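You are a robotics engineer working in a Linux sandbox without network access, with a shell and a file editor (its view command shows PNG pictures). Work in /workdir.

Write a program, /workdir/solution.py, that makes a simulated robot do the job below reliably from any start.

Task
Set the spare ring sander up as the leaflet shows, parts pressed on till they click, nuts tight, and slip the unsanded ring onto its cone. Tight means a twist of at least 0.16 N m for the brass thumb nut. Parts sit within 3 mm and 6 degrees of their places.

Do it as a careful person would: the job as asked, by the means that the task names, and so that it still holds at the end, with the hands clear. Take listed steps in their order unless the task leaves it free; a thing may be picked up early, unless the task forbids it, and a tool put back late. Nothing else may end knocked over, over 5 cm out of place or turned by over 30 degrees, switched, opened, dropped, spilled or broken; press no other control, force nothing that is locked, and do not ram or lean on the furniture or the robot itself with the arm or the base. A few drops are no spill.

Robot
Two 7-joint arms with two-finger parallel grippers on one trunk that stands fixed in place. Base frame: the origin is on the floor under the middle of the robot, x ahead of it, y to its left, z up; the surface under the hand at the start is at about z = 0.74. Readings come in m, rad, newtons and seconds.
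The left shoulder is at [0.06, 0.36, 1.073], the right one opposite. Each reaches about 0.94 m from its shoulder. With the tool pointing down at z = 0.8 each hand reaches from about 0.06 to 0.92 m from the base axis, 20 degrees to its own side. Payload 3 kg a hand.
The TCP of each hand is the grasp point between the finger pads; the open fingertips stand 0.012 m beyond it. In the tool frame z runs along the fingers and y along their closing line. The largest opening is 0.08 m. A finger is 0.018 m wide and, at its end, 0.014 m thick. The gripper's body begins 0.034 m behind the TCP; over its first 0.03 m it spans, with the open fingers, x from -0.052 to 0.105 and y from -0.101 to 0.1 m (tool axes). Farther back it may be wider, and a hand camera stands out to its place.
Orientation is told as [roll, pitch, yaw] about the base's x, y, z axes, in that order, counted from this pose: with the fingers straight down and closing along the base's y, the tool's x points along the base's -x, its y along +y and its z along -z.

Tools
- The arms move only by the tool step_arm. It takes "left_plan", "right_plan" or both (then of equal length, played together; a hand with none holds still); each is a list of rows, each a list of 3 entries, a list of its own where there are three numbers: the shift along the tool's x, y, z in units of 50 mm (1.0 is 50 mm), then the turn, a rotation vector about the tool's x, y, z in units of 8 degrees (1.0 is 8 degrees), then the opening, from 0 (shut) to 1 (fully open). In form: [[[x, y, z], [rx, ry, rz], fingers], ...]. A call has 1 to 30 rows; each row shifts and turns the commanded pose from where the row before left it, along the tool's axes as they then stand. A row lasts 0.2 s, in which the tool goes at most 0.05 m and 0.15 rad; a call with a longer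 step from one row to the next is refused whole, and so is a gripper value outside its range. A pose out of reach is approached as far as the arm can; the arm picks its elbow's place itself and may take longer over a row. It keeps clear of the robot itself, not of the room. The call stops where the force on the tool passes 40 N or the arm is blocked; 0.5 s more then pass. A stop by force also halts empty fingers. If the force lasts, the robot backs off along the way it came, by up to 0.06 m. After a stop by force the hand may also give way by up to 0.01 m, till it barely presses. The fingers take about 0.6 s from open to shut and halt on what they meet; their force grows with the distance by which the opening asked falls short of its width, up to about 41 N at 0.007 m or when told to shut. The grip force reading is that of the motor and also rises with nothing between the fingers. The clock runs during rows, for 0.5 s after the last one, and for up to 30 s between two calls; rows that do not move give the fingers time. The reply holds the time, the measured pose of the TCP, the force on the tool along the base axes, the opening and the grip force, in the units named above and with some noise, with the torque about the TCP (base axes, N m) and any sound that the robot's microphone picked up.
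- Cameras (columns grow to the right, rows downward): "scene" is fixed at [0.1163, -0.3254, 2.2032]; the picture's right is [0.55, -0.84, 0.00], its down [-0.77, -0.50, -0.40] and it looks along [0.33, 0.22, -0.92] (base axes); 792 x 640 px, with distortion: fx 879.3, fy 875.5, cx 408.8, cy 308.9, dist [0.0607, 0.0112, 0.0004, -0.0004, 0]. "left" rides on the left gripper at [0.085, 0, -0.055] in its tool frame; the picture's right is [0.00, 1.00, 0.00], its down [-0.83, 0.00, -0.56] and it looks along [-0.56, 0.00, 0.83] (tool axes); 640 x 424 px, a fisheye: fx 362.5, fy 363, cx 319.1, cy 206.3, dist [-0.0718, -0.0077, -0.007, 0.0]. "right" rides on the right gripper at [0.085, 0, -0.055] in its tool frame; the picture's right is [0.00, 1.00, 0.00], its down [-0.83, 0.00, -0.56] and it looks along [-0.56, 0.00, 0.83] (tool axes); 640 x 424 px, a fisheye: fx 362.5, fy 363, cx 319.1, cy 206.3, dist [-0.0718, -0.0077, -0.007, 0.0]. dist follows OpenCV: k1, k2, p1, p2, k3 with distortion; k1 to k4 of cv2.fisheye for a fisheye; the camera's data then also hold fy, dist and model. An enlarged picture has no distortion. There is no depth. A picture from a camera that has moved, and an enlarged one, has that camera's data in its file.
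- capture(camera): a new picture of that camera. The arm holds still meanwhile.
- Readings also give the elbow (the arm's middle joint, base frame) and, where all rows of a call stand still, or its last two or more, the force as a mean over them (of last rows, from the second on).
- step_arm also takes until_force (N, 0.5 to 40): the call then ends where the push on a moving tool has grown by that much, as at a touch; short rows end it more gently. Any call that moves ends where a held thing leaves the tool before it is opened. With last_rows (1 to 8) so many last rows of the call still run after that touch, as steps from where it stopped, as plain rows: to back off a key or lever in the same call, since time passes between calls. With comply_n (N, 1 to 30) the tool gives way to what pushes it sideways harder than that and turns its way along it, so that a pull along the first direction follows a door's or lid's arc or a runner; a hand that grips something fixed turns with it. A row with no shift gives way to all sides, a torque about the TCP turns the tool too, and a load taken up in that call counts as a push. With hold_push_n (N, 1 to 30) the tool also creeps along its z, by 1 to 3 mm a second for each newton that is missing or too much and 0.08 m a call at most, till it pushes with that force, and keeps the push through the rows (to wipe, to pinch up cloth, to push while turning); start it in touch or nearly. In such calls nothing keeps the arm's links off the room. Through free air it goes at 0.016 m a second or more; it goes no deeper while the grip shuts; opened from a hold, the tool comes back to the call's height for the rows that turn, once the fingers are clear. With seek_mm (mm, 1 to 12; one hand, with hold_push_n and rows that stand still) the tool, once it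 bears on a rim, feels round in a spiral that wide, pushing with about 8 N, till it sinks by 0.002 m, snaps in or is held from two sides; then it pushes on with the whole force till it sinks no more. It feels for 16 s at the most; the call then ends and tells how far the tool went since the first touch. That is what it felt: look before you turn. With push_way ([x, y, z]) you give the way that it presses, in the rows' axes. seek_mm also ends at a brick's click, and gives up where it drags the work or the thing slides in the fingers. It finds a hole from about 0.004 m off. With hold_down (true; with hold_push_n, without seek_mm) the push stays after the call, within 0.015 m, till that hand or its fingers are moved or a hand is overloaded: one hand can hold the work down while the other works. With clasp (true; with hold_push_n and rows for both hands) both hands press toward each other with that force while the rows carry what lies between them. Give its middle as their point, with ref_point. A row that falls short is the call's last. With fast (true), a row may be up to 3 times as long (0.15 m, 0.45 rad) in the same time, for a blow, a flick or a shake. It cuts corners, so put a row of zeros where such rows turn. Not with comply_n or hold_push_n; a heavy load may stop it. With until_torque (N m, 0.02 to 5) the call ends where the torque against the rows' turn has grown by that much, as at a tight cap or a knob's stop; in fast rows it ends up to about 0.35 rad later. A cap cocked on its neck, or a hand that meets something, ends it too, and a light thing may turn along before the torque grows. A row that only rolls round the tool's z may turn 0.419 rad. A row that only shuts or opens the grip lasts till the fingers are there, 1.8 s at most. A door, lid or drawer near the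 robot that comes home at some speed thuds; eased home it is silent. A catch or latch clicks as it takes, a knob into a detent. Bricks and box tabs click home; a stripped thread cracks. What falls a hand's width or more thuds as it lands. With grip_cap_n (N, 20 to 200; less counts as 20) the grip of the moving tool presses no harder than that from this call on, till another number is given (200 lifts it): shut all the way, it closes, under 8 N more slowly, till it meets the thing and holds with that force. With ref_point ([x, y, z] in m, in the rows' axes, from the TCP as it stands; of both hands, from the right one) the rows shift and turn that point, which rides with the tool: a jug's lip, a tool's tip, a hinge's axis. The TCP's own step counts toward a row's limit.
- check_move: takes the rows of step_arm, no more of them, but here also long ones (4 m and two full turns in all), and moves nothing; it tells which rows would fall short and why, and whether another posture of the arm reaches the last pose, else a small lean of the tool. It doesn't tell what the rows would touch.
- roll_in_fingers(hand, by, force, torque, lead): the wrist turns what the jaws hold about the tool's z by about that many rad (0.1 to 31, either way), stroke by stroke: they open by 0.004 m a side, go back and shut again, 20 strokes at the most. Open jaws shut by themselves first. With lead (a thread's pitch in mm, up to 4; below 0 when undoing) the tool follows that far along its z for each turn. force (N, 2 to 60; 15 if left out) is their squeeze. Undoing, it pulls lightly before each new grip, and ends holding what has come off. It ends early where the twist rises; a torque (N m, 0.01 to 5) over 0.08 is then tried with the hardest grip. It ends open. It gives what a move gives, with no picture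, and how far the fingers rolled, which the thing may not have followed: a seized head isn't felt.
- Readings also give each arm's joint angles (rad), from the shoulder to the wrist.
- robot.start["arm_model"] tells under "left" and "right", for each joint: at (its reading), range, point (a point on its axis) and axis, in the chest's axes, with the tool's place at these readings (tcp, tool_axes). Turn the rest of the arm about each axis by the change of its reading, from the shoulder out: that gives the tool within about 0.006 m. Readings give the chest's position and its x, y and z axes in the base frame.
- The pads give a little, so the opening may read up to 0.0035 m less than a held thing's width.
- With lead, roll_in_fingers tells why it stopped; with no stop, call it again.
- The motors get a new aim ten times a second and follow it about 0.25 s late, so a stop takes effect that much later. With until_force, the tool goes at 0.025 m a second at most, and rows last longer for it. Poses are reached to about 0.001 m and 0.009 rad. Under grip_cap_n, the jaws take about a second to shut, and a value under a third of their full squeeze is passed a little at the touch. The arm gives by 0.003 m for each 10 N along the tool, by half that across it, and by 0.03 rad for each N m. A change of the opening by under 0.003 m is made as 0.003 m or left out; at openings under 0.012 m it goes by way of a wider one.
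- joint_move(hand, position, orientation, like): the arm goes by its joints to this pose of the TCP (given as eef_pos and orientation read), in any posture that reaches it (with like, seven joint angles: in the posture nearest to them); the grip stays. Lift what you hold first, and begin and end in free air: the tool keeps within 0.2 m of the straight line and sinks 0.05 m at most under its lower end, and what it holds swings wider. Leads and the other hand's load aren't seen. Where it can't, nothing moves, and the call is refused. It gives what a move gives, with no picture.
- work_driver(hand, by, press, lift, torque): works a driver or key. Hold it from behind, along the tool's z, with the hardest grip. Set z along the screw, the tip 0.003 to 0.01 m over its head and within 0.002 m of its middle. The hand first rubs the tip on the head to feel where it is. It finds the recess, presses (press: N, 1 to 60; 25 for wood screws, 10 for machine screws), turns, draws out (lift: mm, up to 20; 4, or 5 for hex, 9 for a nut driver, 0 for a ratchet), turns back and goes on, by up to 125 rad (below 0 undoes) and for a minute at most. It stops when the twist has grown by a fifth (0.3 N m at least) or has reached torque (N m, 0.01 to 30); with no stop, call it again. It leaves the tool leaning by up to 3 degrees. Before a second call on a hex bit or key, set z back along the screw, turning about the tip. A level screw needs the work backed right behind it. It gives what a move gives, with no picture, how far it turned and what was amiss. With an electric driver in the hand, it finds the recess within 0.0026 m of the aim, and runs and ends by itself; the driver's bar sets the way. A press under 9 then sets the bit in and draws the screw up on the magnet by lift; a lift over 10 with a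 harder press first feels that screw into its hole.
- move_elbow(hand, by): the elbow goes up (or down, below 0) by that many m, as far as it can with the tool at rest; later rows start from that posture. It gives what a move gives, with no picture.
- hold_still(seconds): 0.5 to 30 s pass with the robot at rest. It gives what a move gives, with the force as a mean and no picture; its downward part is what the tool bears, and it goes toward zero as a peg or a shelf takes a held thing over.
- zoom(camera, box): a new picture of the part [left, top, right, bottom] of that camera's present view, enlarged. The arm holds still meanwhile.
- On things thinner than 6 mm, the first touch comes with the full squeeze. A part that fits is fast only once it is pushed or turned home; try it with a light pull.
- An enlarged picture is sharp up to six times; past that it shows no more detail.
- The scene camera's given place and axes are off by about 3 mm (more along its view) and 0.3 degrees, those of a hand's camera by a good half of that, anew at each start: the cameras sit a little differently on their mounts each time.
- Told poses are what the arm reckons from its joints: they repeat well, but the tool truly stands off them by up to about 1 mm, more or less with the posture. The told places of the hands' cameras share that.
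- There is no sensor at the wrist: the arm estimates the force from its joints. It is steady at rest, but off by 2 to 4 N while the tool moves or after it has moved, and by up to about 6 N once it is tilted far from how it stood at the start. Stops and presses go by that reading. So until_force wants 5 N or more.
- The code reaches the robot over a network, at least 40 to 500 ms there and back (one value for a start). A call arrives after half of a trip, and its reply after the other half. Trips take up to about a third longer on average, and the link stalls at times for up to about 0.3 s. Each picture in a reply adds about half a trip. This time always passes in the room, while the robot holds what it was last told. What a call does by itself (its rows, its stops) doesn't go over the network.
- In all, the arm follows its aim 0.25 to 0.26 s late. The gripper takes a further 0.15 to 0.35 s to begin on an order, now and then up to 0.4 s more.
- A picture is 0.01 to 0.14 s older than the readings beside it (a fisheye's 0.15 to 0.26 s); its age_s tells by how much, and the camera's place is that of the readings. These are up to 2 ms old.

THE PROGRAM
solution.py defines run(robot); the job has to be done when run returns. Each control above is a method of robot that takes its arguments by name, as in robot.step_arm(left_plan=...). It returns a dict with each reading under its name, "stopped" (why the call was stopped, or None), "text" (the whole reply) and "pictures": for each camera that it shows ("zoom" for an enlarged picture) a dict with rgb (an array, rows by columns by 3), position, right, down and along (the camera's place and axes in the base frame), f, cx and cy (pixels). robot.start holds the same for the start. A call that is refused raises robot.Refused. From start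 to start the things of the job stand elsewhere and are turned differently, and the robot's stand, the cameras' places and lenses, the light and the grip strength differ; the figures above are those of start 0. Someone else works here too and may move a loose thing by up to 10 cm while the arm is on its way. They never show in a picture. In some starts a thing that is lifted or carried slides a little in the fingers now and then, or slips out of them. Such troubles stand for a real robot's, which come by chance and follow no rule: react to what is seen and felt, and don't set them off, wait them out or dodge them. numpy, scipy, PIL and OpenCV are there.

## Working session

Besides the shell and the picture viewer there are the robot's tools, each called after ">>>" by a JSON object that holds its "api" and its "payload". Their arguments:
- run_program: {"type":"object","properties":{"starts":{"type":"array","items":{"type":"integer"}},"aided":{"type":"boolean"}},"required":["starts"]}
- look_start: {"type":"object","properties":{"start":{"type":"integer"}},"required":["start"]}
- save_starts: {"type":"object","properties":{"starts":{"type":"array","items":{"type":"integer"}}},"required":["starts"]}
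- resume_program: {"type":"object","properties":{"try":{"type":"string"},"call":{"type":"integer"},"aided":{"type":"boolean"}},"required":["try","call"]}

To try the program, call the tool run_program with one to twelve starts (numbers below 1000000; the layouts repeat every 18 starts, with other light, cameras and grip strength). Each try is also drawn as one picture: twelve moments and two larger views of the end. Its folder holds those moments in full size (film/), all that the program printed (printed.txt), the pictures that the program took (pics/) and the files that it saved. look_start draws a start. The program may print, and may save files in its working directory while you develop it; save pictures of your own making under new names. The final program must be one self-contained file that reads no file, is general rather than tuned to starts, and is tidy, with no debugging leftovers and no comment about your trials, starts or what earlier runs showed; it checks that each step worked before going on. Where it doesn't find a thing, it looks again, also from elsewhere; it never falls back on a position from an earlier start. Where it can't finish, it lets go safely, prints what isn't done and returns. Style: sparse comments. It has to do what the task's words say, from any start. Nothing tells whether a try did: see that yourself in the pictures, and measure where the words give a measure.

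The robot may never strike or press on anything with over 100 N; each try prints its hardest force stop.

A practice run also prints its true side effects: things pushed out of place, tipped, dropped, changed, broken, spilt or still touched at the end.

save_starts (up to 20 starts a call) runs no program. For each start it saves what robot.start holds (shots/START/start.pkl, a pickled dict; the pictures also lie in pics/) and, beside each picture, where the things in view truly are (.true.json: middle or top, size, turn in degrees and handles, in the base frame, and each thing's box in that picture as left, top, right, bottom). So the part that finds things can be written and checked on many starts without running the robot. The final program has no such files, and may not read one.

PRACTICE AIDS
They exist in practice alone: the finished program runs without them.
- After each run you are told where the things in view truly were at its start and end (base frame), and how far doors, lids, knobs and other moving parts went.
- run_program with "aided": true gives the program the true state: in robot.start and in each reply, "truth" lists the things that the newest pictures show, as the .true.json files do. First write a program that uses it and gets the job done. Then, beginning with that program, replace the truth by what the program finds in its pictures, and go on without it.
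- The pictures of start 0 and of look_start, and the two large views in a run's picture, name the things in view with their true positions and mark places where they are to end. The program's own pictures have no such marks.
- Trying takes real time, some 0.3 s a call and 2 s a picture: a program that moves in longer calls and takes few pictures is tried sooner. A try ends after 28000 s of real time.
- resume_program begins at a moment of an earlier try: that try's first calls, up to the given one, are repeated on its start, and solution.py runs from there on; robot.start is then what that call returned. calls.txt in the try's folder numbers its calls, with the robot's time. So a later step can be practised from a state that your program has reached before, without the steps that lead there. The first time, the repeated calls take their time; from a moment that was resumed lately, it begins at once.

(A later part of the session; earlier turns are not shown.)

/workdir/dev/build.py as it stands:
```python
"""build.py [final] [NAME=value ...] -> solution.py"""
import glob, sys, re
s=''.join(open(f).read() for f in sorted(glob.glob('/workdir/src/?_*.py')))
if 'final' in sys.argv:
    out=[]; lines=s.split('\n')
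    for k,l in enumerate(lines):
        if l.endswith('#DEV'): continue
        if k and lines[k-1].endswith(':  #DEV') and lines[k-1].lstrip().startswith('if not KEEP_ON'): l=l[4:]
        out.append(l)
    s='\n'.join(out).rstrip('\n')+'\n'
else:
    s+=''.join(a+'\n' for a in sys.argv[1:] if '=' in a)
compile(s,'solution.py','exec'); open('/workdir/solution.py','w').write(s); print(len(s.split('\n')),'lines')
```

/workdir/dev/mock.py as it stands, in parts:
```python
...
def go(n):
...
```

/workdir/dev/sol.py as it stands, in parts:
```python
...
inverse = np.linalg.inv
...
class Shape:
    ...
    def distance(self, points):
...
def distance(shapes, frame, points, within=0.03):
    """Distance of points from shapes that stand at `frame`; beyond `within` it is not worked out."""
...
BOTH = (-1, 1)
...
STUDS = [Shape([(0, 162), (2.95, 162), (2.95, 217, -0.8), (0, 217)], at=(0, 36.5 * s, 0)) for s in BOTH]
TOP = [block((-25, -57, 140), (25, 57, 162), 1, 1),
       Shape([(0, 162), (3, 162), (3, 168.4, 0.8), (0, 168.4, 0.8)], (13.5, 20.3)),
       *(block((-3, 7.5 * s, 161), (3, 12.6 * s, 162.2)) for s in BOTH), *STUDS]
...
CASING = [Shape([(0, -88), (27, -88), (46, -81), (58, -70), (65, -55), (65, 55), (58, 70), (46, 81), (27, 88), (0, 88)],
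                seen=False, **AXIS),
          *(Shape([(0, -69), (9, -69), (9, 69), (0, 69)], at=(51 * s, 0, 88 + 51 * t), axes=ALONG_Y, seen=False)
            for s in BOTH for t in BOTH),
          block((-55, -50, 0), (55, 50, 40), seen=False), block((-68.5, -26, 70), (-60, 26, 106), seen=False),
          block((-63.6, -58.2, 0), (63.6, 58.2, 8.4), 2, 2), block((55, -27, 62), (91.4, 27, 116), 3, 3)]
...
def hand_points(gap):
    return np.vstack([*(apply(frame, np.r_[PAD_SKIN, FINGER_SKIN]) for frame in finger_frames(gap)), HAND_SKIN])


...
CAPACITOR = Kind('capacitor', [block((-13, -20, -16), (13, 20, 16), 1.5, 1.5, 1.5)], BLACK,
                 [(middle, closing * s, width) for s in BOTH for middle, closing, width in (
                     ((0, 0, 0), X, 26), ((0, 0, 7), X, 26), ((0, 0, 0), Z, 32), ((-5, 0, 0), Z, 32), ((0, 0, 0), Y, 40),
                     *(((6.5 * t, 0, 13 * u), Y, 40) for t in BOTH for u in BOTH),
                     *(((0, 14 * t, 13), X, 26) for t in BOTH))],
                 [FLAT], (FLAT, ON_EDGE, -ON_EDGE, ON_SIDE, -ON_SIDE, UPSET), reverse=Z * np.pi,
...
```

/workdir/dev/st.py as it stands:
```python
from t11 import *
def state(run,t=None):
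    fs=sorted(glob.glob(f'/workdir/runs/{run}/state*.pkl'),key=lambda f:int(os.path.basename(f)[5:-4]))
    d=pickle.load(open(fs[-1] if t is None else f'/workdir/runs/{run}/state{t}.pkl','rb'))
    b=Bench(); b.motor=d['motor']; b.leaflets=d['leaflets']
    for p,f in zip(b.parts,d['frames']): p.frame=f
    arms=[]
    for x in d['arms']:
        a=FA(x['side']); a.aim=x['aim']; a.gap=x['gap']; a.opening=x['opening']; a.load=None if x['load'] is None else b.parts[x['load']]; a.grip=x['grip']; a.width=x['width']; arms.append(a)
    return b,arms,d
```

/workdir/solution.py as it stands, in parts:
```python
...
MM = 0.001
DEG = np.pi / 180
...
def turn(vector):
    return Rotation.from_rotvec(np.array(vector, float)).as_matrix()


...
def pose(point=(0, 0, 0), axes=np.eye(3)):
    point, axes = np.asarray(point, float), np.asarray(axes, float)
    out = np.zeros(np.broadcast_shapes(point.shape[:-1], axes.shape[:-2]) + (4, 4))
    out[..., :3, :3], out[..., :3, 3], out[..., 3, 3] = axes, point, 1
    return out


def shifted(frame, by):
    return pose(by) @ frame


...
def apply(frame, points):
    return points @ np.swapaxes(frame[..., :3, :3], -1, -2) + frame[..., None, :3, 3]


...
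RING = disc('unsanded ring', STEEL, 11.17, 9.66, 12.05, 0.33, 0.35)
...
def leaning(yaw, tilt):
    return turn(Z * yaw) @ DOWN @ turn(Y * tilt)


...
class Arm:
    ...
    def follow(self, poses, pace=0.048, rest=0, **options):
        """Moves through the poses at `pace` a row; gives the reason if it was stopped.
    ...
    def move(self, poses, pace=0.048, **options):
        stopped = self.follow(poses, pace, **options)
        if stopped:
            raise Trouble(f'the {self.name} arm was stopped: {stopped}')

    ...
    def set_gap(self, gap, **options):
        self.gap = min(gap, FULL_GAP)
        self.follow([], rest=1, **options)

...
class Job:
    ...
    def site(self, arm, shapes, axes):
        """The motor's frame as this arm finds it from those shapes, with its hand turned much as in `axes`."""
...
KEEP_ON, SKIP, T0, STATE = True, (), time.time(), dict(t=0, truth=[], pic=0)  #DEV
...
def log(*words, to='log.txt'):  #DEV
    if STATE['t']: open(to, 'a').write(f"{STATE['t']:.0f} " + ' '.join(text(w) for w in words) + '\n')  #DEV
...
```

```bash
cd /workdir/dev; export OMP_NUM_THREADS=1 OPENBLAS_NUM_THREADS=1; cat x2.py | head -40; cat mock.py | head -70
```

```text
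import json
def truth_of(kind, near):
    ts=[t for t in STATE['truth'] if t['name']==NAMES[kind]]
    return min(ts,key=lambda t:length(np.subtract(t['centre'][:2],near[:2]))) if ts else None
def drop(job, part, rng, pace):
    bench=job.bench
    move=plan(bench,job.arms,part)
    for _ in range(2):
        if not move:
            job.rake(part); move=plan(bench,job.arms,part)
    if not move: log('NOPLAN',part.kind.name); return
    arm=move.arm
    log('== carry', part.kind.name, arm.name, describe(move.source[0]), '>', describe(move.target[0]), move.seated, move.cost)
    if not job.take(part,move): 
        move=plan(bench,job.arms,part); arm=move.arm
        if not job.take(part,move): return
    seat=part.seat
    goal=shifted(move.target[0],seat.way*(seat.depth+.014)+seat.aside) if move.seated else move.target[-1]
    poses=bench.route(arm,goal); rows=[]; aims=[arm.aim]
    for there in [*poses,None,None]:
        there=aims[-1] if there is None else there
        shift,angle=apart(aims[-1],there)
        for left in range(int(max(shift/pace,angle/.147))+1,0,-1):
            step=inverse(aims[-1])@there; step=np.r_[np.round(step[:3,3]/left,4),np.round(turn_of(step)/left,3)]
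            rows.append([(step[:3]/.05).tolist(),(step[3:]/(8*DEG)).tolist(),0]); aims.append(aims[-1]@nudge(step))
    k=0 if rng.random()<.15 else rng.integers(0,max(1,len(rows)-2)); rows=rows[:k+4]
    if k==0: rows=[[[0,0,0],[0,0,0],0] for _ in range(4)]
    for r in rows[k:]: r[2]=min(1,(arm.width+.012)/.08)
    grip=arm.grip; arm.load=None
    for first in range(0,len(rows),30): arm.read(job.robot.step_arm(**{arm.name+'_plan':rows[first:first+30]}))
    arm.aim=arm.pose; arm.gap=.08; arm.follow([],rest=8); hand=arm.pose
    at=aims[min(k+1,len(aims)-1)]@inverse(grip)
    others=[p.frame for p in bench.parts]
    rec=dict(name=part.kind.name,index=bench.parts.index(part),pace=pace,k=int(k),rows=len(aims),at=at.tolist(),hand=hand.tolist(),motor=bench.motor.tolist(),leaflets=[l.tolist() for l in bench.leaflets],frames=[None if f is None else f.tolist() for f in others],pics=[])
    def keep(p): rec['pics'].append(dict(n=p.number,cam=p.frame.tolist(),hand=p.hand.tolist())); return p
    arm=job.view(patch(hand[:3,3],bench.level+.01,.06),[arm],but=part,span=.33); keep(arm.capture())
    known=[p.frame[:3,3] for p in bench.parts if p.kind is part.kind and p.frame is not None]
    ts=[t for t in STATE['truth'] if t['name']==NAMES[part.kind] and all(length(np.subtract(t['centre'],c))>.012 for c in known)]
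    if not ts:
"""kinematic smoke test: no physics, no pictures"""
from t11 import *
import sol
class Mock:
    class Refused(Exception): pass
    def __init__(s,n):
        s.p={'left':pose((.63,.25,1.08),DOWN),'right':pose((.56,-.24,1.12),DOWN)}; s.op={'left':.08,'right':.08}; s.t=0; s.calls=0; s.pics=0; s.rolls=0
        s.lens=json.load(open('/workdir/start0/pics/000_left.json'))
        s.start=s.reply(); s.start['pictures']={k:s.pic(k) for k in s.p}
    def pic(s,k):
        c=s.p[k]@CAMERA; return dict(s.lens,rgb=np.full((424,640,3),90,np.uint8),position=c[:3,3],right=c[:3,0],down=c[:3,1],along=c[:3,2])
    def reply(s,stopped=None,text=''):
        r=dict(time_s=s.t,stopped=stopped,text=text); s.calls+=1
        for k,p in s.p.items():
            r.update({k+'_eef_pos':p[:3,3].copy(),k+'_orientation':Rotation.from_matrix(p[:3,:3]@DOWN).as_euler('xyz'),k+'_opening':s.op[k],k+'_ft_force':[0.,0,0],k+'_joint angles':[0.]*7,k+'_elbow':np.zeros(3)})
        return r
    def step_arm(s,left_plan=None,right_plan=None,**o):
        k,rows=('left',left_plan) if left_plan else ('right',right_plan); json.dumps([rows,o]); assert 0<len(rows)<=30
        for d,w,g in rows:
            assert length(d)<=1 and length(w)*8*DEG<=.15 and 0<=g<=1
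            s.p[k]=s.p[k]@pose(np.array(d)*.05,turn(np.array(w)*8*DEG)); s.t+=.2
            if g*.08>s.op[k] or not s.held(k): s.op[k]=g*.08 if g or 'grip_cap_n' not in o else s.op[k]-SPARE/2
        s.t+=.7
        return s.reply(text='heard: snap' if sys._getframe(2).f_code.co_name=='push' and RANDOM.random()<.1 else '')
    def joint_move(s,hand,position,orientation,like): s.p[hand]=pose(position,DOWN); s.t+=4; return s.reply()
    def held(s,k): return any(a.name==k and a.load for a in s.job.arms)
    def capture(s,camera): s.pics+=1; return dict(text='',pictures={camera:s.pic(camera)})
    def zoom(s,camera,box): s.pics+=1; json.dumps(box); return dict(text='',pictures={'zoom':s.pic(camera)})
    def roll_in_fingers(s,hand,**o): s.rolls+=1; s.t+=55; return s.reply('the twist rose to the torque' if s.rolls%3==0 else None)
def go(n):
    os.chdir('/tmp'); 
    for f in ('log.txt','calls.log'): open(f,'w')
    w=world(n); r=Mock(n); job=r.job=Job(r); t0=time.time()
    def loc(p,sh,f,sig,*a,**k):
        if sh is NUT.shapes and abs(f[2,3]-.954)<1e-4: f=shifted(f,-Z*.002)
        return f,.8
    sol.locate=loc; Arm.calibrate=lambda s:None
    def fm(): job.bench.place_motor(w.motor); job.bench.leaflets=list(w.leaflets); return True
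    job.find_motor=fm
    def cands(part,*a):
        f=w.parts[job.bench.parts.index(part)].frame
        f=f if part.hint is None else pose(part.hint,f[:3,:3]); sol.recognise=lambda *a:(.8,f)
        return [(.8,f[:3,3])]
    job.candidates=cands
    job.survey()
    for p in job.bench.parts: job.mount(p)
    job.finish(); print(n,'done',[int(p.done) for p in job.bench.parts],'sim',round(r.t),'calls',r.calls,'pics',r.pics,'cpu',round(time.time()-t0))
if __name__=='__main__':
    for n in sys.argv[1:]: go(int(n))
```

```bash
cd /workdir/dev; export OMP_NUM_THREADS=1 OPENBLAS_NUM_THREADS=1; sed -i "s/RANDOM.random()<.1 else/RANDOM.random()<.4 else/" mock.py; timeout 500 python mock.py 7 2>&1 | tail -8
cat > x3.py <<'E'

_read_label=Job.read_label
def read_label(self,part):
    if not STATE.get('flipped'):
        _read_label(self,part)
        if part.read:
            STATE['flipped']=1; part.frame=part.frame@pose(axes=turn(X*np.pi)); log('INJECT flip')
    elif part.placed and STATE['flipped']==1:
        STATE['flipped']=2; part.read=False; _read_label(self,part); log('INJECT after read',part.read,part.placed,part.frame[2,2])
    else: _read_label(self,part)
Job.read_label=read_label
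_secure=Job.secure
def secure(self,part):
    ok=_secure(self,part)
    if ok and part.kind is RING and not STATE.get('popped'):
        STATE['popped']=1; arm=self.arms[0]; site=part.site
        hand=pose(apply(site,np.array([[0,-228,90]])*MM)[0],site[:3,:3]@leaning(90*DEG,0))
        arm.gap=.025; self.go(arm,shifted(hand,Z*.05)); arm.move([hand],.01,rest=1); arm.set_gap(0,grip_cap_n=20); arm.follow([],rest=3)
        for k in range(8):
            arm.follow([shifted(arm.aim,-Y*1.5*MM)],rest=2); log('INJECT pull',arm.force,arm.pops)
            if arm.pops: break
        arm.set_gap(.025); arm.move([shifted(arm.aim,Z*.05)],.01,rest=1)
    return ok
Job.secure=secure
E
python build.py "KEEP_ON=False" 'SKIP=["tighten","capacitor cover","thumb nut","flange","emery drum","felt wheel"]'; cat x3.py >> ../solution.py
```

```text
7 done [1, 1, 1, 1, 1, 1, 1, 1, 1, 1, 1, 1, 1, 1] sim 929 calls 277 pics 92 cpu 59
1845 lines
```

>>> {"api": "run_program", "payload": {"starts": [43], "aided": true}}

```text
start 43: the program crashed; ended at 4331 s after 1285 calls; force stops 1, the hardest at 40 N; side effects: none; picture: runs/020_start43/film.png
truly, at the start (base frame, m): blue dust pan middle [0.651, -0.474, 0.758], turned -164.0 degrees; unsanded ring middle [0.562, -0.33, 0.759], turned 90.0 degrees; steel flange middle [0.562, 0.17, 0.765], turned -90.0 degrees; emery drum middle [0.562, 0.355, 0.774], turned -90.0 degrees; hard felt wheel middle [0.562, 0.23, 0.772], turned -90.0 degrees; steel flange middle [0.562, 0.295, 0.765], turned -90.0 degrees; capacitor cover middle [0.735, 0.466, 0.761], turned -140.0 degrees; steel taper middle [0.562, -0.027, 0.76], turned -118.0 degrees; sandpaper cone middle [0.562, -0.18, 0.761], turned 90.0 degrees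; brass clamp ring middle [0.562, -0.275, 0.762], turned -180.0 degrees; black locking collar middle [0.562, 0.105, 0.761], turned 0.0 degrees; black capacitor middle [0.823, 0.304, 0.753], turned -154.0 degrees; brass thumb nut middle [0.738, 0.311, 0.748], turned -46.0 degrees; brass thumb nut middle [0.673, 0.182, 0.748], turned -178.0 degrees
truly, at the end (base frame, m): blue dust pan middle [0.651, -0.474, 0.758], turned -164.0 degrees; unsanded ring middle [0.562, -0.33, 0.759], turned 90.0 degrees; steel flange middle [0.562, 0.17, 0.765], turned -90.0 degrees; emery drum middle [0.562, 0.355, 0.774], turned -90.0 degrees; hard felt wheel middle [0.562, 0.23, 0.772], turned -90.0 degrees; steel flange middle [0.562, 0.295, 0.765], turned -90.0 degrees; capacitor cover middle [0.735, 0.466, 0.761], turned -140.0 degrees; steel taper middle [0.562, -0.029, 0.76], turned -169.0 degrees; sandpaper cone middle [0.562, -0.18, 0.761], turned 90.0 degrees; brass clamp ring middle [0.562, -0.275, 0.762], turned -180.0 degrees; black locking collar middle [0.562, 0.105, 0.761], turned 0.0 degrees; black capacitor middle [0.737, 0.05, 0.918], turned -90.0 degrees; brass thumb nut middle [0.738, 0.311, 0.748], turned -46.0 degrees; brass thumb nut middle [0.673, 0.182, 0.748], turned -178.0 degrees; largest turquoise ring middle [0.612, 0.598, 0.746], turned -66.0 degrees; large plain band middle [0.552, 0.624, 0.745], turned -50.0 degrees
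capacitor: the right arm was stopped: stopped in row 3 (right hand): the force on the tool passed its limit at 40 N (the readings are from after the stop); the commanded pose is now the measured one
capacitor: the fingers met something
capacitor: the fingers did not close on it
capacitor: the capacitor was not found
capacitor: it is not where it was
capacitor: the capacitor was not found
capacitor: the capacitor was not found
capacitor: the capacitor was not found
capacitor: the capacitor was not found
capacitor: the capacitor was not found
capacitor: the capacitor was not found
capacitor: the capacitor was not found
capacitor: the capacitor was not found
capacitor: the capacitor was not found
capacitor: the capacitor was not found
capacitor: the capacitor was not found
capacitor: the capacitor was not found
capacitor: the capacitor was not found
dev time limit
```

```bash
cd /workdir; grep -v "fit capacitor \[[0-9]* [0-9]*\]\|push \|approach left" runs/020_start43/log.txt | cut -c1-210 | head -90
```

```text
13 eye left [-0.40 1.20 4.00 3.20 -0.90 -2.00] 0.98
32 eye right [-0.70 1.50 1.30 1.10 -3.50 2.90] 0.98
32 fit MOTOR [11 13 24] share 0.66 moved [21.3 0.39 -0.07] [0.00 0.00 -0.10 0.00 0.00 0.00] at [736.3 50.4 739.9] -0.10
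32 fit MOTOR [11 13 24] share 0.66 moved [0.06 -0.00 -0.06] [0.00 0.00 -0.01 0.00 0.00 0.00] at [736.4 50.4 739.9] -0.11
32 fit LEAFLET_RIM [11 13 24] share 0.52 moved [3.09 -8.46 0.00] [0.00 0.00 0.15 -0.00 -0.00 0.00] at [838.5 -424.1 739.9] 0.15
32 fit LEAFLET_RIM [11 13 24] share 0.58 moved [2.48 2.64 0.00] [0.00 0.00 -0.11 -0.00 0.00 0.00] at [837.9 -378.0 739.9] -0.11
32 fit LEAFLET_RIM [11 13 24] share 0.57 moved [2.56 31.8 0.00] [0.00 0.00 -0.38 -0.00 0.00 0.00] at [838.0 -313.8 739.9] -0.38
32 fit LEAFLET_RIM [11 13 24] share 0.66 moved [3.13 6.38 0.00] [0.00 0.00 -0.68 0.00 0.00 -0.00] at [838.5 -304.2 739.9] -0.68
32 fit LEAFLET_RIM [11 13 24] share 0.65 moved [3.13 -28.6 0.00] [0.00 0.00 -0.69 0.00 0.00 -0.00] at [838.5 -304.2 739.9] -0.69
32 fit LEAFLET_RIM [11 13 24] share 0.52 moved [3.74 -11.2 0.00] [0.00 0.00 -0.74 0.00 -0.00 -0.00] at [839.1 -251.8 739.9] -0.74
32 fit LEAFLET_RIM [11 13 24] share 0.47 moved [3.83 11.2 0.00] [0.00 0.00 -0.52 0.00 -0.00 -0.00] at [839.2 -194.4 739.9] -0.52
32 fit LEAFLET_RIM [11 13 24] share 0.66 moved [0.04 -0.01 0.00] [0.00 0.00 -0.01 0.00 0.00 -0.00] at [838.6 -304.2 739.9] -0.70
32 fit LEAFLET_RIM [11 13 24] share 0.66 moved [0.04 -0.03 0.00] [0.00 0.00 -0.01 0.00 0.00 -0.00] at [838.6 -304.2 739.9] -0.70
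32 fit LEAFLET_RIM [11 13 24] share 0.58 moved [0.03 -0.01 0.00] [0.00 0.00 0.01 -0.00 0.00 0.00] at [837.9 -378.0 739.9] -0.10
51 off [-0.44 -0.80 1.56] 0.42
62 fit TOP [28 31] share 0.50 moved [0.93 1.66 -0.82] [0.00 0.00 0.16 0.01 0.00 0.00] at [737.3 52.0 739.1] 0.05
62 == find dust pan
69 off [1.04 0.31 1.48] 0.31
79 fit dust pan [35 37] share 0.75 moved [0.19 -0.15 -3.32] [0.76 -0.21 -4.33 -0.01 0.01 -0.00] true-est [0.48 1.11 3.45]
79 fit dust pan [35 37] share 0.79 moved [-0.62 -0.62 -5.36] [-0.15 0.79 5.61 0.00 0.00 -0.00] true-est [1.29 1.58 5.49]
79 fit dust pan [35 37] share 0.41 moved [-2.37 3.00 3.48] [-0.56 4.22 -4.04 0.00 -0.00 0.00] true-est [-15.7 13.0 -3.35]
79 fit dust pan [35 37] share 0.78 moved [-0.63 6.88 -5.33] [-0.30 0.76 -14.4 0.00 -0.00 -0.00] true-est [1.30 1.57 5.46]
79 fit dust pan [35 37] share 0.78 moved [-8.12 -11.9 -5.34] [-0.05 0.80 15.6 0.00 -0.00 -0.00] true-est [1.29 1.57 5.47]
79 fit dust pan [35 37] share 0.39 moved [-2.16 1.51 6.81] [0.06 0.95 5.69 0.00 -0.00 0.00] true-est [-12.2 14.5 -6.69]
79 fit dust pan [35 37] share 0.58 moved [0.45 1.30 -1.08] [0.00 0.00 -0.01 -0.01 0.00 -0.00] true-est [0.84 0.28 1.21]
79 fit dust pan [35] share 0.97 moved [-0.29 -0.12 -0.51] [-0.03 0.33 -0.01 -0.00 -0.00 -0.00] true-est [1.14 0.40 1.72]
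79 fit dust pan [37] share 0.96 moved [0.48 -1.35 0.04] [-0.10 0.05 -0.01 -0.00 -0.00 0.00] true-est [0.36 1.63 1.17]
79 identify [650.3 -475.0 765.1] share 0.96 [650.2 -474.3 756.9] up [-0.00 -0.00 1.00]
79 == find capacitor
88 off [1.55 -1.67 0.68] 0.26
97 fit capacitor [41] share 0.83 moved [0.11 0.06 -0.11] [0.14 0.06 0.02 -0.00 -0.00 0.00] true-est [0.22 -0.84 0.68]
97 fit capacitor [43] share 0.70 moved [-0.02 -0.06 -0.11] [-0.21 -0.18 0.03 -0.00 -0.00 -0.00] true-est [0.35 -0.71 0.68]
97 identify [818.3 302.0 762.3] share 0.77 [822.7 304.8 752.4] up [-1.00 -0.00 -0.00]
97 == find capacitor cover
110 fit capacitor cover [45 47] share 0.48 moved [3.04 2.89 -5.01] [1.75 1.66 -0.25 -0.00 0.00 0.00] true-est [-0.07 -1.30 5.14]
110 fit capacitor cover [45 47] share 0.38 moved [-0.11 3.59 -0.28] [3.97 3.35 -0.24 0.00 -0.00 0.00] true-est [0.41 -2.01 -1.99]
110 fit capacitor cover [45 47] share 0.48 moved [3.04 0.22 -5.01] [1.88 1.52 9.73 -0.00 0.00 0.00] true-est [-0.07 -1.31 5.14]
110 fit capacitor cover [45 47] share 0.53 moved [7.53 1.94 -10.9] [-0.83 -0.65 -0.21 -0.00 0.00 -0.00] true-est [-4.56 -0.35 8.67]
110 fit capacitor cover [45 47] share 0.88 moved [3.39 0.09 -0.09] [0.89 0.65 -0.19 0.01 0.01 -0.00] true-est [-0.43 -1.17 0.22]
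110 fit capacitor cover [45 47] share 0.38 moved [2.55 -1.74 -0.26] [4.25 3.03 9.72 0.00 -0.00 0.00] true-est [0.42 -2.02 -2.01]
110 fit capacitor cover [45 47] share 0.45 moved [6.60 -1.29 -2.71] [-1.13 -0.21 9.78 -0.00 -0.00 0.00] true-est [-3.64 0.21 0.44]
110 fit capacitor cover [45 47] share 0.88 moved [-4.62 5.43 -0.10] [0.83 0.72 -10.2 0.01 0.01 -0.00] true-est [-0.43 -1.17 0.23]
110 fit capacitor cover [45 47] share 0.91 moved [0.16 -0.03 -0.56] [0.00 0.00 0.01 0.02 0.01 0.00] true-est [-0.59 -1.14 0.69]
110 fit capacitor cover [45] share 0.94 moved [-0.04 -0.13 0.70] [0.45 0.05 -0.07 0.01 0.00 0.00] true-est [-0.55 -1.00 -0.01]
110 fit capacitor cover [47] share 0.89 moved [-0.49 0.14 0.71] [0.14 -0.16 0.10 0.01 0.00 0.00] true-est [-0.10 -1.28 -0.03]
110 identify [743.3 473.0 769.3] share 0.92 [735.6 467.1 760.3] up [0.00 -0.00 1.00]
110 == find thumb nut
123 fit thumb nut [49 51] share 0.91 moved [0.21 -0.17 -0.14] [0.49 -0.45 0.02 0.00 0.00 -0.00] true-est [0.23 -1.83 0.27]
123 fit thumb nut [49 51] share 0.90 moved [-0.60 0.66 -1.15] [6.72 12.7 0.16 -0.00 0.00 -0.00] true-est [0.18 -1.79 0.29]
123 fit thumb nut [49 51] share 0.91 moved [-0.60 -1.02 -1.14] [-5.93 12.6 0.03 0.00 0.00 -0.00] true-est [0.18 -1.84 0.28]
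123 fit thumb nut [49 51] share 0.51 moved [0.87 -0.83 1.60] [0.39 -1.44 0.63 -0.01 -0.01 -0.00] true-est [-2.16 0.56 -2.85]
123 fit thumb nut [49 51] share 0.67 moved [-0.29 -0.92 -1.22] [-4.92 11.9 -2.21 -0.01 -0.00 -0.00] true-est [-1.86 -1.94 -0.03]
123 fit thumb nut [49 51] share 0.52 moved [-1.30 0.90 0.12] [0.60 4.90 -3.14 0.01 0.00 -0.00] true-est [-0.85 -0.30 -1.23]
123 fit thumb nut [49 51] share 0.49 moved [-1.36 0.85 -0.84] [2.14 -2.03 3.00 0.00 0.01 -0.00] true-est [-1.65 -1.11 -0.28]
123 fit thumb nut [49 51] share 0.54 moved [-0.34 0.66 1.49] [-0.47 5.82 -0.69 -0.01 0.00 0.00] true-est [-0.08 -1.79 -3.93]
123 fit thumb nut [49 51] share 0.90 moved [-0.06 -0.07 -0.14] [0.00 0.00 -0.00 0.00 0.00 -0.00] true-est [0.29 -1.76 0.27]
123 fit thumb nut [49] share 0.90 moved [0.06 -0.00 0.03] [-0.04 -0.08 0.00 0.00 0.00 -0.00] true-est [0.22 -1.76 0.24]
123 fit thumb nut [51] share 0.91 moved [-0.07 -0.01 -0.05] [0.06 -0.02 0.00 0.00 -0.00 -0.00] true-est [0.36 -1.75 0.32]
123 identify [737.3 311.0 751.1] share 0.91 [737.7 312.8 747.7] up [0.00 0.00 1.00]
123 == find thumb nut
137 fit thumb nut [53 55] share 0.92 moved [0.62 -0.87 -1.13] [-0.04 0.10 0.05 0.00 0.00 -0.00] true-est [-0.45 -1.12 1.26]
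137 fit thumb nut [53 55] share 0.92 moved [0.60 0.79 -2.11] [14.0 3.60 0.06 0.00 0.00 -0.00] true-est [-0.43 -1.06 1.25]
137 fit thumb nut [53 55] share 0.91 moved [1.42 0.78 -2.11] [11.1 -8.77 -0.09 0.00 0.00 -0.00] true-est [-0.38 -1.05 1.25]
137 fit thumb nut [53 55] share 0.65 moved [0.41 0.34 -0.88] [10.9 4.99 -0.97 0.01 0.00 -0.00] true-est [-1.10 1.12 -0.36]
137 fit thumb nut [53 55] share 0.70 moved [-0.12 -0.54 -2.65] [3.29 14.7 -0.13 0.01 0.00 0.00] true-est [-2.30 -0.59 1.40]
137 fit thumb nut [53 55] share 0.61 moved [0.06 0.20 1.76] [6.47 7.12 0.27 -0.01 0.00 0.00] true-est [-0.76 -1.34 -4.20]
137 fit thumb nut [53 55] share 0.62 moved [0.85 -0.12 1.44] [7.56 -1.29 -0.16 -0.01 -0.00 0.00] true-est [-0.68 -1.01 -3.89]
137 fit thumb nut [53 55] share 0.62 moved [0.58 -0.02 1.45] [0.13 -0.01 0.20 0.00 0.00 -0.00] true-est [-0.41 -1.11 -4.77]
137 fit thumb nut [53 55] share 0.92 moved [0.00 0.01 -1.06] [0.00 0.00 0.01 0.00 0.00 -0.00] true-est [-0.45 -1.13 1.19]
137 fit thumb nut [53] share 0.92 moved [0.02 0.09 0.05] [-0.14 0.25 0.01 0.00 0.00 -0.00] true-est [-0.48 -1.23 1.14]
137 fit thumb nut [55] share 0.97 moved [-0.03 -0.04 0.07] [0.04 -0.06 0.00 0.00 0.00 -0.00] true-est [-0.42 -1.10 1.12]
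137 identify [674.3 182.0 751.1] share 0.94 [673.5 183.1 746.9] up [-0.00 -0.00 1.00]
145 label [0.20 0.51 0 0]
145 INJECT flip
145 == carry capacitor left -154/-0 > -0/0 False 0.00
160 fit capacitor [60] share 0.94 moved [0.07 0.25 -0.24] [0.00 0.00 0.02 -0.00 -0.00 -0.00] true-est [0.26 -1.03 0.81]
167 gripped 31.9 for 32.0
174 fit capacitor [67] share 0.94 moved [0.08 0.39 0.17] [-0.02 -0.03 0.15 0.01 -0.00 -0.00] true-est [0.88 -0.90 -0.03]
184 == carry capacitor left -90/-30 > 60/50 False 1.96
194 fit capacitor [73] share 0.92 moved [-0.10 0.57 -0.49] [0.00 0.00 -0.46 -0.01 -0.00 -0.00] true-est [0.56 -0.86 0.61]
201 gripped 39.9 for 40.0
208 fit capacitor [80] share 0.96 moved [-0.58 0.49 0.34] [0.35 0.57 0.51 -0.00 0.00 -0.00] true-est [0.83 -0.60 1.10]
218 == carry capacitor left -30/20 > 90/20 True 1.24
230 fit TOP [86 88] share 0.62 moved [-0.17 -0.81 0.48] [0.00 0.00 0.12 0.00 0.01 -0.00] at [737.2 51.2 740.4] 0.17
236 fit capacitor [90] share 0.88 moved [-0.06 1.55 -0.22] [0.00 0.00 -2.08 -0.01 -0.00 -0.00] true-est [0.75 -1.47 0.35]
243 gripped 25.8 for 26.0
252 fit capacitor [97] share 0.94 moved [-1.92 0.12 -0.07] [0.17 1.50 0.06 -0.00 -0.00 0.00] true-est [-0.15 -0.72 1.46]
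257 fit capacitor [100] share 0.93 moved [-0.05 0.34 -0.45] [0.11 0.03 0.02 -0.00 0.00 0.00] true-est [-0.10 -0.87 0.20]
262 STOPPED stopped in row 3 (left hand): it sank and bears again, or is held from two sides; the commanded pose is now the measured one
262 felt -0.81 [0.24 -0.80 -0.89]
```

```bash
cd /workdir; awk '$1>=257 && $1<=760' runs/020_start43/log.txt | grep -v "fit capacitor \[[0-9]* [0-9]*\]\|fit thumb\|fit dust\| off " | cut -c1-175 | head -90
```

```text
257 approach left 3.71 side [0.24 0.38 -0.00] of 8 F [-1.40 -0.30 6.90] False
257 fit capacitor [100] share 0.93 moved [-0.05 0.34 -0.45] [0.11 0.03 0.02 -0.00 0.00 0.00] true-est [-0.10 -0.87 0.20]
262 STOPPED stopped in row 3 (left hand): it sank and bears again, or is held from two sides; the commanded pose is now the measured one
262 felt -0.81 [0.24 -0.80 -0.89]
262 fit capacitor [102] share 0.94 moved [-0.73 0.41 -0.38] [0.04 -0.66 -0.00 -0.00 -0.00 0.00] true-est [-0.11 -0.79 0.48]
262 in -0.86 clicks 0
264 push 7 F [-1.00 0.50 3.60] went [0.10 0.00 0.00] aim [-0.48 0.21 -3.17]
266 push 11 F [0.00 -0.20 7.90] went [0.10 0.20 -0.10] aim [-1.05 0.25 -6.47]
268 push 15 F [0.00 0.40 13.8] went [0.00 0.30 -0.10] aim [-1.33 0.11 -9.76]
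270 push 19 F [-0.80 0.50 17.0] went [0.10 0.30 -0.20] aim [-1.62 0.19 -12.0]
272 push 23 F [-2.20 0.90 21.4] went [0.10 0.30 -0.20] aim [-2.10 0.22 -14.8]
273 push 23 F [1.20 0.60 22.3] went [0.00 0.30 -0.20] aim [-2.59 0.23 -15.7]
275 push 23 F [-0.50 -0.40 22.6] went [0.10 0.30 -0.30] aim [-2.39 0.44 -15.9]
284 label [0.24 0.45 0 0]
284 INJECT after read True False -1.00
284 == carry capacitor right 90/-54 > -140/35 False 3.45
302 fit capacitor [118] share 0.69 moved [-0.93 -0.85 -0.37] [0.00 0.00 1.61 -0.00 0.00 -0.00] true-est [0.20 0.15 -4.98]
304 STOPPED stopped in row 3 (right hand): the force on the tool passed its limit at 40 N (the readings are from after the stop); the commanded pose is now the me
304 TROUBLE capacitor the right arm was stopped: stopped in row 3 (right hand): the force on the tool passed its limit at 40 N (the readings are from after the stop); the comm
304 == carry capacitor right 92/-54 > -140/35 False 4.35
310 fit capacitor [121] share 0.75 moved [0.50 0.38 -0.09] [0.00 0.00 -1.80 -0.00 -0.00 0.00] true-est [-0.30 -0.23 -4.89]
314 approach left 10.6 side [-0.19 -0.66 -0.06] of 10 F [-3.60 -0.60 3.80] True
315 approach left 10.6 side [0.20 -0.11 -0.02] of 10 F [-4.70 -1.00 4.70] True
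317 TROUBLE capacitor the fingers met something
317 == find capacitor
339 fit capacitor [129] share 0.00 moved [0.00 0.00 0.00] [0.00 0.00 0.00 0.00 0.00 0.00] true-est [25.5 29.8 165.1]
339 fit capacitor [132] share 0.00 moved [0.00 0.00 0.00] [0.00 0.00 0.00 0.00 0.00 0.00] true-est [25.5 29.8 165.1]
339 identify [737.3 50.2 922.9] share 0.00 [711.5 20.2 752.9] up [-1.00 0.00 0.00]
365 fit capacitor [139] share 0.39 moved [-0.27 -0.06 0.12] [0.46 0.05 0.03 -0.00 0.00 0.00] true-est [167.7 -115.3 156.4]
365 fit capacitor [141] share 0.48 moved [-0.02 -0.06 0.10] [0.08 0.14 -0.02 0.00 0.00 0.00] true-est [167.4 -115.3 156.4]
365 identify [566.3 200.0 767.9] share 0.44 [569.6 165.4 761.5] up [0.02 -0.06 1.00]
401 fit capacitor [147] share 0.42 moved [-0.06 0.01 -0.01] [0.06 -0.09 0.11 0.00 -0.00 -0.00] true-est [-121.7 -502.2 161.5]
401 fit capacitor [150] share 0.30 moved [-0.48 0.02 -0.16] [0.03 0.27 -0.12 0.00 0.00 0.00] true-est [-121.2 -502.2 161.6]
401 identify [860.3 566.0 762.3] share 0.36 [858.7 552.2 756.6] up [-0.00 0.00 1.00]
429 fit capacitor [154] share 0.40 moved [0.01 -0.01 0.06] [0.02 0.02 -0.03 0.00 0.00 0.00] true-est [150.9 238.9 164.9]
429 fit capacitor [157] share 0.23 moved [0.96 -0.09 -0.61] [-0.16 0.22 -0.42 -0.00 -0.00 -0.00] true-est [149.9 239.0 165.5]
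429 identify [590.3 -184.0 762.3] share 0.31 [586.1 -188.9 753.1] up [-1.00 -0.00 -0.00]
462 fit capacitor [167] share 0.97 moved [-0.37 -0.31 0.25] [0.07 -0.05 -0.02 -0.00 0.00 0.00] true-est [3.58 -430.8 156.1]
462 fit capacitor [169] share 0.90 moved [-0.10 -0.08 0.06] [0.13 -0.08 -0.05 -0.00 0.00 0.00] true-est [3.31 -431.1 156.3]
462 identify [752.3 479.0 762.3] share 0.40 [733.8 481.2 761.7] up [0.04 0.01 -1.00]
516 fit capacitor [177] share 0.47 moved [0.06 -0.32 0.18] [0.33 -0.03 -0.94 0.00 0.00 0.00] true-est [154.9 -180.7 159.1]
516 fit capacitor [180] share 0.46 moved [0.05 0.12 -0.03] [-0.01 0.05 0.47 0.00 -0.00 -0.00] true-est [154.9 -181.2 159.3]
516 identify [566.3 266.0 758.1] share 0.45 [582.0 231.0 760.9] up [-0.13 0.99 0.07]
540 fit capacitor [183] share 0.58 moved [0.02 -0.08 0.14] [0.29 -0.11 -0.04 0.01 -0.00 0.00] true-est [121.4 -556.4 162.0]
540 fit capacitor [185] share 0.59 moved [0.25 0.09 0.04] [0.05 -1.31 -0.08 0.01 -0.00 0.00] true-est [121.1 -556.6 162.1]
540 identify [623.3 572.0 762.3] share 0.59 [615.6 606.5 755.9] up [0.00 0.00 1.00]
558 fit capacitor [189] share 0.28 moved [-0.93 0.40 -0.13] [-0.13 -0.73 0.11 0.00 -0.00 -0.00] true-est [149.3 502.3 158.4]
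558 fit capacitor [191] share 0.27 moved [0.03 -0.19 -0.03] [0.17 -0.01 0.25 0.00 -0.00 0.00] true-est [148.3 502.9 158.3]
558 identify [602.3 -457.0 767.9] share 0.27 [588.7 -452.7 759.7] up [0.00 -1.00 -0.00]
586 fit capacitor [193] share 0.41 moved [-0.00 0.10 0.02] [-0.01 -0.00 0.02 0.00 0.00 -0.00] true-est [154.2 -93.2 166.2]
586 fit capacitor [196] share 0.36 moved [0.00 -0.09 0.03] [0.06 -0.06 0.05 0.00 0.00 0.00] true-est [154.2 -93.0 166.2]
586 identify [560.3 146.0 767.9] share 0.38 [582.8 143.1 752.6] up [-1.00 -0.00 -0.05]
604 label [0.15 0.10 0 0]
609 label [0 0 0 0]
609 == carry capacitor left -90/20 > -90/20 True 0.83
619 fit TOP [204 206] share 0.51 moved [-0.52 0.07 0.64] [0.00 0.00 0.03 0.00 0.00 0.00] at [736.8 52.1 740.5] 0.08
626 fit capacitor [208] share 0.50 moved [-1.15 -0.83 0.27] [0.00 0.00 -0.17 0.01 0.00 0.00] true-est [122.5 -555.7 161.9]
630 approach left 0.04 side [0.88 -0.34 -0.03] of 10 F [1.10 -0.10 1.70] False
634 gripped 0.00 for 26.0
636 TROUBLE capacitor the fingers did not close on it
636 == find capacitor
646 fit capacitor [218] share 0.61 moved [-0.01 0.28 0.33] [-0.13 -0.00 0.01 0.00 0.01 0.00] true-est [122.1 -555.9 160.8]
646 fit capacitor [220] share 0.37 moved [-0.52 -0.09 0.34] [0.01 1.18 -0.09 0.01 0.00 0.01] true-est [122.6 -555.6 160.7]
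646 identify [614.5 605.7 756.1] share 0.49 [614.9 605.6 756.9] up [-0.00 0.00 1.00]
719 fit capacitor [242] share 0.99 moved [-0.36 -0.29 0.30] [0.00 -0.06 0.02 -0.00 0.00 0.00] true-est [21.1 -415.8 156.4]
719 fit capacitor [244] share 0.89 moved [-0.08 -0.07 0.04] [0.05 -0.03 -0.03 -0.00 0.00 0.00] true-est [20.8 -416.0 156.7]
719 identify [746.3 479.0 767.9] share 0.42 [716.2 466.1 761.3] up [0.01 -0.01 1.00]
732 fit capacitor [246] share 0.52 moved [0.01 -0.03 0.03] [-0.03 0.09 -0.08 0.00 0.00 0.00] true-est [160.3 -185.2 146.4]
732 fit capacitor [248] share 0.60 moved [0.02 0.10 -0.01] [0.70 -0.03 -0.18 -0.00 0.00 -0.00] true-est [160.3 -185.3 146.4]
732 identify [560.3 203.0 758.1] share 0.56 [576.6 235.2 771.6] up [-0.11 -0.99 -0.06]
754 fit capacitor [250] share 0.52 moved [-0.17 -0.00 0.04] [-0.09 -0.73 -0.14 0.00 0.00 0.00] true-est [-115.3 -552.0 162.1]
754 fit capacitor [253] share 0.42 moved [1.62 -1.15 -0.18] [0.48 0.04 -0.04 0.00 0.00 0.00] true-est [-117.1 -550.8 162.3]
754 identify [863.3 572.0 767.9] share 0.47 [852.4 602.0 755.9] up [-0.00 -0.00 -1.00]
```

```bash
cd /workdir/dev; export OMP_NUM_THREADS=1 OPENBLAS_NUM_THREADS=1; grep -n "^30[2-9] \|^31[0-7] " ../runs/020_start43/calls.log | cut -c1-150 | head -16; ls ../runs/020_start43/pics | sed -n '/^11[89]\|^12[0-5]/p' | tr '\n' ' '; cat > t53.py <<'E'
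from st import *
b,arms,d=state('020_start43',304)
a=arms[0]; print(a.name,(a.aim-b.motor)[:3,3]*1000,a.gap, (b.parts[0].frame-b.motor)[:3,3]*1000)
pts=apply(a.aim,hand_points(a.gap))
for nm,sh in (('studs',STUDS),('top',TOP[:4]),('casing',CASING)):
    dd=distance(sh,b.motor,pts); k=dd.argmin(); print(nm,dd[k]*1000,hand_points(a.gap)[k]*1000)
dd=distance(CAPACITOR.shapes,b.parts[0].frame,pts); k=dd.argmin(); print('cap',dd[k]*1000,hand_points(a.gap)[k]*1000)
for s in BOTH: print(apply(inverse(a.aim)@b.motor,np.array([[0,.0365*s,.217]]))*1000)
E
python t53.py
```

```text
151:302 117 r [738.0 47.0 994.3] 90/-54 F [-4.20 1.10 3.10] op 35.7 q [0.12 0.75 0.40 1.40 0.86 0.82 -1.75] room 0.86 elbow [-17.4 40.7 4.45] W 675 [r
152:302 118 picture
153:304 119 r [736.9 44.0 944.2] 92/-54 F [-4.40 1.10 3.00] op 35.7 q [0.12 0.83 0.41 1.40 0.87 0.80 -1.83] room 0.83 elbow [-18.4 44.9 4.96] W 680 [r
154:310 120 r [736.9 44.3 992.3] 92/-54 F [-3.50 2.20 1.80] op 35.7 q [0.11 0.76 0.41 1.39 0.84 0.85 -1.76] room 0.87 elbow [-17.2 42.3 4.35] W 694 [r
155:310 off [0.00 0.22 0.25] 0.18
156:310 121 picture
157:312 122 r [737.5 43.3 943.1] 90/-54 F [-3.80 0.70 5.00] op 35.7 q [0.11 0.83 0.42 1.42 0.87 0.76 -1.82] room 0.81 elbow [-19.1 46.8 5.71] W 698 [r
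158:314 123 r [737.3 42.7 942.5] 90/-54 F [-3.60 -0.60 3.80] op 35.7 q [0.11 0.83 0.42 1.42 0.87 0.76 -1.82] room 0.81 elbow [-19.1 46.7 5.84] W 701 [
159:315 124 r [737.5 42.6 942.4] 90/-54 F [-4.70 -1.00 4.70] op 35.7 q [0.11 0.82 0.42 1.42 0.87 0.75 -1.82] room 0.81 elbow [-19.5 46.9 6.41] W 705 [
160:317 125 r [737.3 46.6 992.0] 90/-54 F [-3.50 0.80 1.60] op 35.7 q [0.10 0.76 0.43 1.41 0.85 0.81 -1.75] room 0.86 elbow [-17.9 43.8 4.04] W 709 [r
1181_zoom.json 1181_zoom.png 1183_right.json 1183_right.png 1185_right.json 1185_right.png 1191_left.json 1191_left.png 1193_left.json 1193_left.png 1195_zoom.json 1195_zoom.png 1197_zoom.json 1197_zoom.png 1199_left.json 1199_left.png 1201_left.json 1201_left.png 1204_left.json 1204_left.png 1206_left.json 1206_left.png 1208_left.json 1208_left.png 120_zoom.json 120_zoom.png 1210_left.json 1210_left.png 1214_zoom.json 1214_zoom.png 1216_zoom.json 1216_zoom.png 1218_zoom.json 1218_zoom.png 1220_zoom.json 1220_zoom.png 1223_zoom.json 1223_zoom.png 1226_zoom.json 1226_zoom.png 1230_zoom.json 1230_zoom.png 1232_zoom.json 1232_zoom.png 1234_zoom.json 1234_zoom.png 1236_zoom.json 1236_zoom.png 1238_right.json 1238_right.png 1240_zoom.json 1240_zoom.png 1242_zoom.json 1242_zoom.png 1244_right.json 1244_right.png 1247_right.json 1247_right.png 124_zoom.json 124_zoom.png 1252_left.json 1252_left.png 1254_left.json 1254_left.png 1256_zoom.json 1256_zoom.png 1258_zoom.json 1258_zoom.png R [ -0.43  -8.05 204.33] 0.036000000000000004 [ -0.53  -2.19 183.11]
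studs 9.035028540894753 [ 22.   0. -34.]
top 21.911153122128677 [ 9.   19.81 12.  ]
casing 28.199427768538467 [104.5  13.  -45. ]
cap 4.847123787389556 [ 0. 18. 12.]
[[  6.43   0.11 -30.48]]
[[-36.37  -1.57  28.64]]
```

```bash
cd /workdir/runs; for f in 0*/calls.log; do grep -B1 "left the tool\|slipped" $f | grep -v "^--" | grep " [lr] \[" | awk -v f=$f '{print substr(f,1,11), $1,$3,$4,$5,$6,$7}' | paste - - ; done | head -40; grep -h "slipped" 0*/log.txt | wc -l; grep -h "TROUBLE" 01[69]*/log.txt | cut -d' ' -f3- | cut -c1-70 | sort | uniq -c | sort -rn
```

```text
013_start16 140 l [467.6 382.0 976.4] -60/35	013_start16 214 l [830.5 233.7 1000.3] 5/-5/-1
013_start3/ 293 l [646.6 379.2 773.2] -142/-30	013_start3/ 295 l [646.8 379.6 832.7] -142/-30
013_start7/ 1748 r [736.6 -107.6 831.7] 90/-13	013_start7/ 1749 r [737.3 -103.6 834.4] 90/-13
014_start14 95 l [750.9 341.0 758.7] -118/-0	014_start14 97 l [750.7 341.3 817.0] -118/-0
014_start14 115 l [697.2 290.6 819.1] -150/0	
015_start11 525 r [612.5 -226.8 771.3] 90/0	015_start11 526 r [612.2 -226.6 797.1] 90/0
015_start28 408 l [727.7 182.8 869.4] 112/44/4	
016_start31 153 l [699.3 243.5 761.2] 90/50	016_start31 155 l [699.3 243.7 821.3] 90/50
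016_start35 262 l [805.3 104.1 757.9] -150/0	016_start35 264 l [804.7 104.2 817.3] -150/0
019_start42 358 l [633.7 436.9 874.6] -146/-0	019_start42 609 l [547.2 264.2 939.9] -37/7/2
019_start45 199 l [644.3 490.0 766.7] 30/-0	019_start45 200 l [644.3 490.6 826.7] 30/0
019_start45 288 l [640.2 485.9 969.1] 28/0	
13
     21 clamp ring the hand cannot get at it
     19 sandpaper cone the hand cannot get at it
     19 capacitor the left arm was stopped: stopped in row 3 (left hand): the 
     14 thumb nut the left arm was stopped: stopped in row 3 (left hand): the 
     14 capacitor cover the hand cannot get at it
      4 thumb nut it is not where it was
      3 thumb nut it slipped out of the fingers
      3 capacitor it slipped out of the fingers
      3 capacitor cover the capacitor cover was not found
      2 sandpaper cone it is not where it was
      2 capacitor it is not where it was
      1 dust pan it is not where it was
      1 dust pan it does not go on
      1 capacitor the left arm was stopped: stopped in row 9 (left hand): the 
      1 capacitor the fingers met something
      1 capacitor the capacitor cover was not found
      1 capacitor cover the left arm was stopped: stopped in row 29 (left hand
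      1 capacitor cover it is not where it was
      1 capacitor cover it is not on its seat
```

```bash
cd /workdir/runs; grep -l "not on its seat" 0*/log.txt; grep -h -B14 -A3 "not on its seat" 01[69]*/log.txt | cut -c1-150 | head -40; echo; awk '$1>=1715 && $1<=1752' 013_start7/log.txt | cut -c1-150 | tail -12; grep -n "def skin" -A16 ../src/a_core.py
```

```text
013_start13/log.txt
013_start16/log.txt
013_start3/log.txt
013_start4/log.txt
013_start5/log.txt
013_start7/log.txt
014_start11/log.txt
014_start8/log.txt
016_start39/log.txt
362 fit capacitor cover [131] share 0.57 moved [-2.60 -0.40 -1.38] [0.01 -17.7 -0.27 0.00 -0.00 -0.00] at [784.9 -1.35 932.2] -173.2
368 fit capacitor cover [133] share 0.69 moved [-0.09 -0.68 0.50] [0.43 0.41 0.43 0.00 0.00 -0.00] at [784.2 -2.36 992.2] -174.0
370 off [-0.16 39.0 6.64] 21.5
380 approach left 58.3 side [4.37 6.12 -15.2] of 8 F [1.00 0.90 -1.80] False
389 STOPPED stopped in row 3 (left hand): it sank and bears again, or is held from two sides; the commanded pose is now the measured one
389 felt 2.44 [1.02 58.6 2.44]
390 approach left 3.54 side [0.40 0.60 0.00] of 10 F [0.80 1.40 4.80] False
390 fit capacitor cover [139] share 0.73 moved [-1.31 -0.60 0.11] [-0.11 -7.19 0.45 0.00 -0.00 -0.00] at [788.1 5.10 929.8] -170.2
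390 in 2.38 clicks 0
395 fit capacitor cover [142] share 0.30 moved [-0.70 -0.21 -4.54] [0.01 -0.23 -1.24 -0.00 -0.00 -0.00] at [789.3 3.81 926.0] -171.5
398 off [16.2 16.4 0.03] 44.0
398 fit capacitor cover [144] share 0.25 moved [-0.76 0.06 -1.90] [0.38 -0.29 -0.80 -0.00 0.00 -0.00] at [789.2 4.76 928.4] -171.0
400 off [15.1 16.7 -0.01] 43.2
400 fit capacitor cover [146] share 0.26 moved [-0.55 0.04 -3.14] [0.20 -0.21 -0.94 -0.00 -0.00 -0.00] at [789.1 4.20 927.3] -171.2
400 TROUBLE capacitor cover it is not on its seat
400 == find capacitor cover
413 off [-11.0 7.02 -6.12] 7.30
413 fit capacitor cover [150 152] share 0.35 moved [4.14 -7.66 -1.56] [-2.68 -0.06 0.12 0.00 0.00 -0.00] at [799.9 -10.7 762.6] -70.4

1742 fit steel taper [481] share 0.70 moved [-1.06 -0.01 -0.82] [0.09 -1.26 0.32] true-est [0.69 4.26 -4.39]
1745 approach left 8.47 side [0.07 -0.00 -0.71] of 8 F [0.10 0.50 -1.70] True
1748 approach left 7.57 side [0.20 -0.00 -0.70] of 8 F [0.40 0.90 -1.60] True
1749 HEARD [heard: thud]
1749 STOPPED stopped in row 3 (right hand): the held thing left the tool; the commanded pose is now the measured one
1749 TROUBLE steel taper it slipped out of the fingers
1749 == find steel taper
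1751 local [[0.36 [736.3 -125.6]]]
1751 fit steel taper [488] share 0.43 moved [-10.6 -23.8 -0.04] [0.00 0.00 -3.42] true-est [12.3 14.4 19.7]
1751 fit steel taper [488] share 0.58 moved [-0.95 -2.95 -0.12] [0.00 0.00 -2.45] true-est [2.65 -6.45 19.8]
1751 TROUBLE steel taper no grip will do
1751 == carry sandpaper cone right 90/0 > 90/0 True 0.31
116:    def skin(self, step):
117-        points = []
118-        for k in range(len(self.profile)):
119-            if not (self.inner[k] and self.inner[k - 1]):
120-                count = int(np.ceil(length(self.profile[k] - self.profile[k - 1]) / step))
121-                for radius, height in np.linspace(self.profile[k], self.profile[k - 1], count, endpoint=False):
122-                    if radius >= 0 and radius + self.core.max() > 0:
123-                        bases, normals = self.outline(radius, step)
124-                        points.append(np.c_[bases + radius * normals, np.full(len(bases), height)])
125-        return apply(self.frame, np.vstack(points))
126-
127-    def edges(self, eye, step):
128-        """Points and tangents of the creases, and of the contours seen from `eye`."""
129-        eye = (eye - self.frame[:3, 3]) @ self.frame[:3, :3]
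130-
131-        def facing(k, bases, normals):
132-            (r0, h0), (r1, h1) = self.profile[k - 1], self.profile[k % len(self.profile)]
--
162:    def skin(self, step):
163-        return np.zeros((0, 3))
164-
165-    def edges(self, eye, step):
166-        found = [line(*ends, step) for chain in self.chains for ends in zip(chain, chain[1:])]
167-        return tuple(np.vstack(each) for each in zip(*found))
168-
169-
170-def line(start, end, step):
171-    count = max(1, round(length(end - start) / step))
172-    share = (np.arange(count)[:, None] + 0.5) / count
173-    return start + share * (end - start), np.tile(unit(end - start), (count, 1))
174-
175-
176-def block(one, other, corner=0.0, top=0.0, bottom=0.0, **more):
177-    x, y, z = np.abs(np.subtract(one, other)) / 2
178-    return Shape([(-x - y, -z), (corner, -z, bottom), (corner, z, top), (-x - y, z)],
--
195:def skin(shapes, step):
196-    return np.vstack([shape.skin(step) for shape in shapes])
197-
198-
199-def distance(shapes, frame, points, within=0.03):
200-    """Distance of points from shapes that stand at `frame`; beyond `within` it is not worked out."""
201-    local = (points.reshape(-1, 3) - frame[:3, 3]) @ frame[:3, :3]
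202-    out = np.full(len(local), within)
203-    low, high = local.min(0, initial=np.inf) - within, local.max(0, initial=-np.inf) + within
204-    for shape in shapes:
205-        if (shape.low < high).all() and (shape.high > low).all():
206-            near = ((local > shape.low - within) & (local < shape.high + within)).all(1)
207-            if near.any():
208-                out[near] = np.minimum(out[near], shape.distance(local[near]))
209-    return out.reshape(points.shape[:-1])
```

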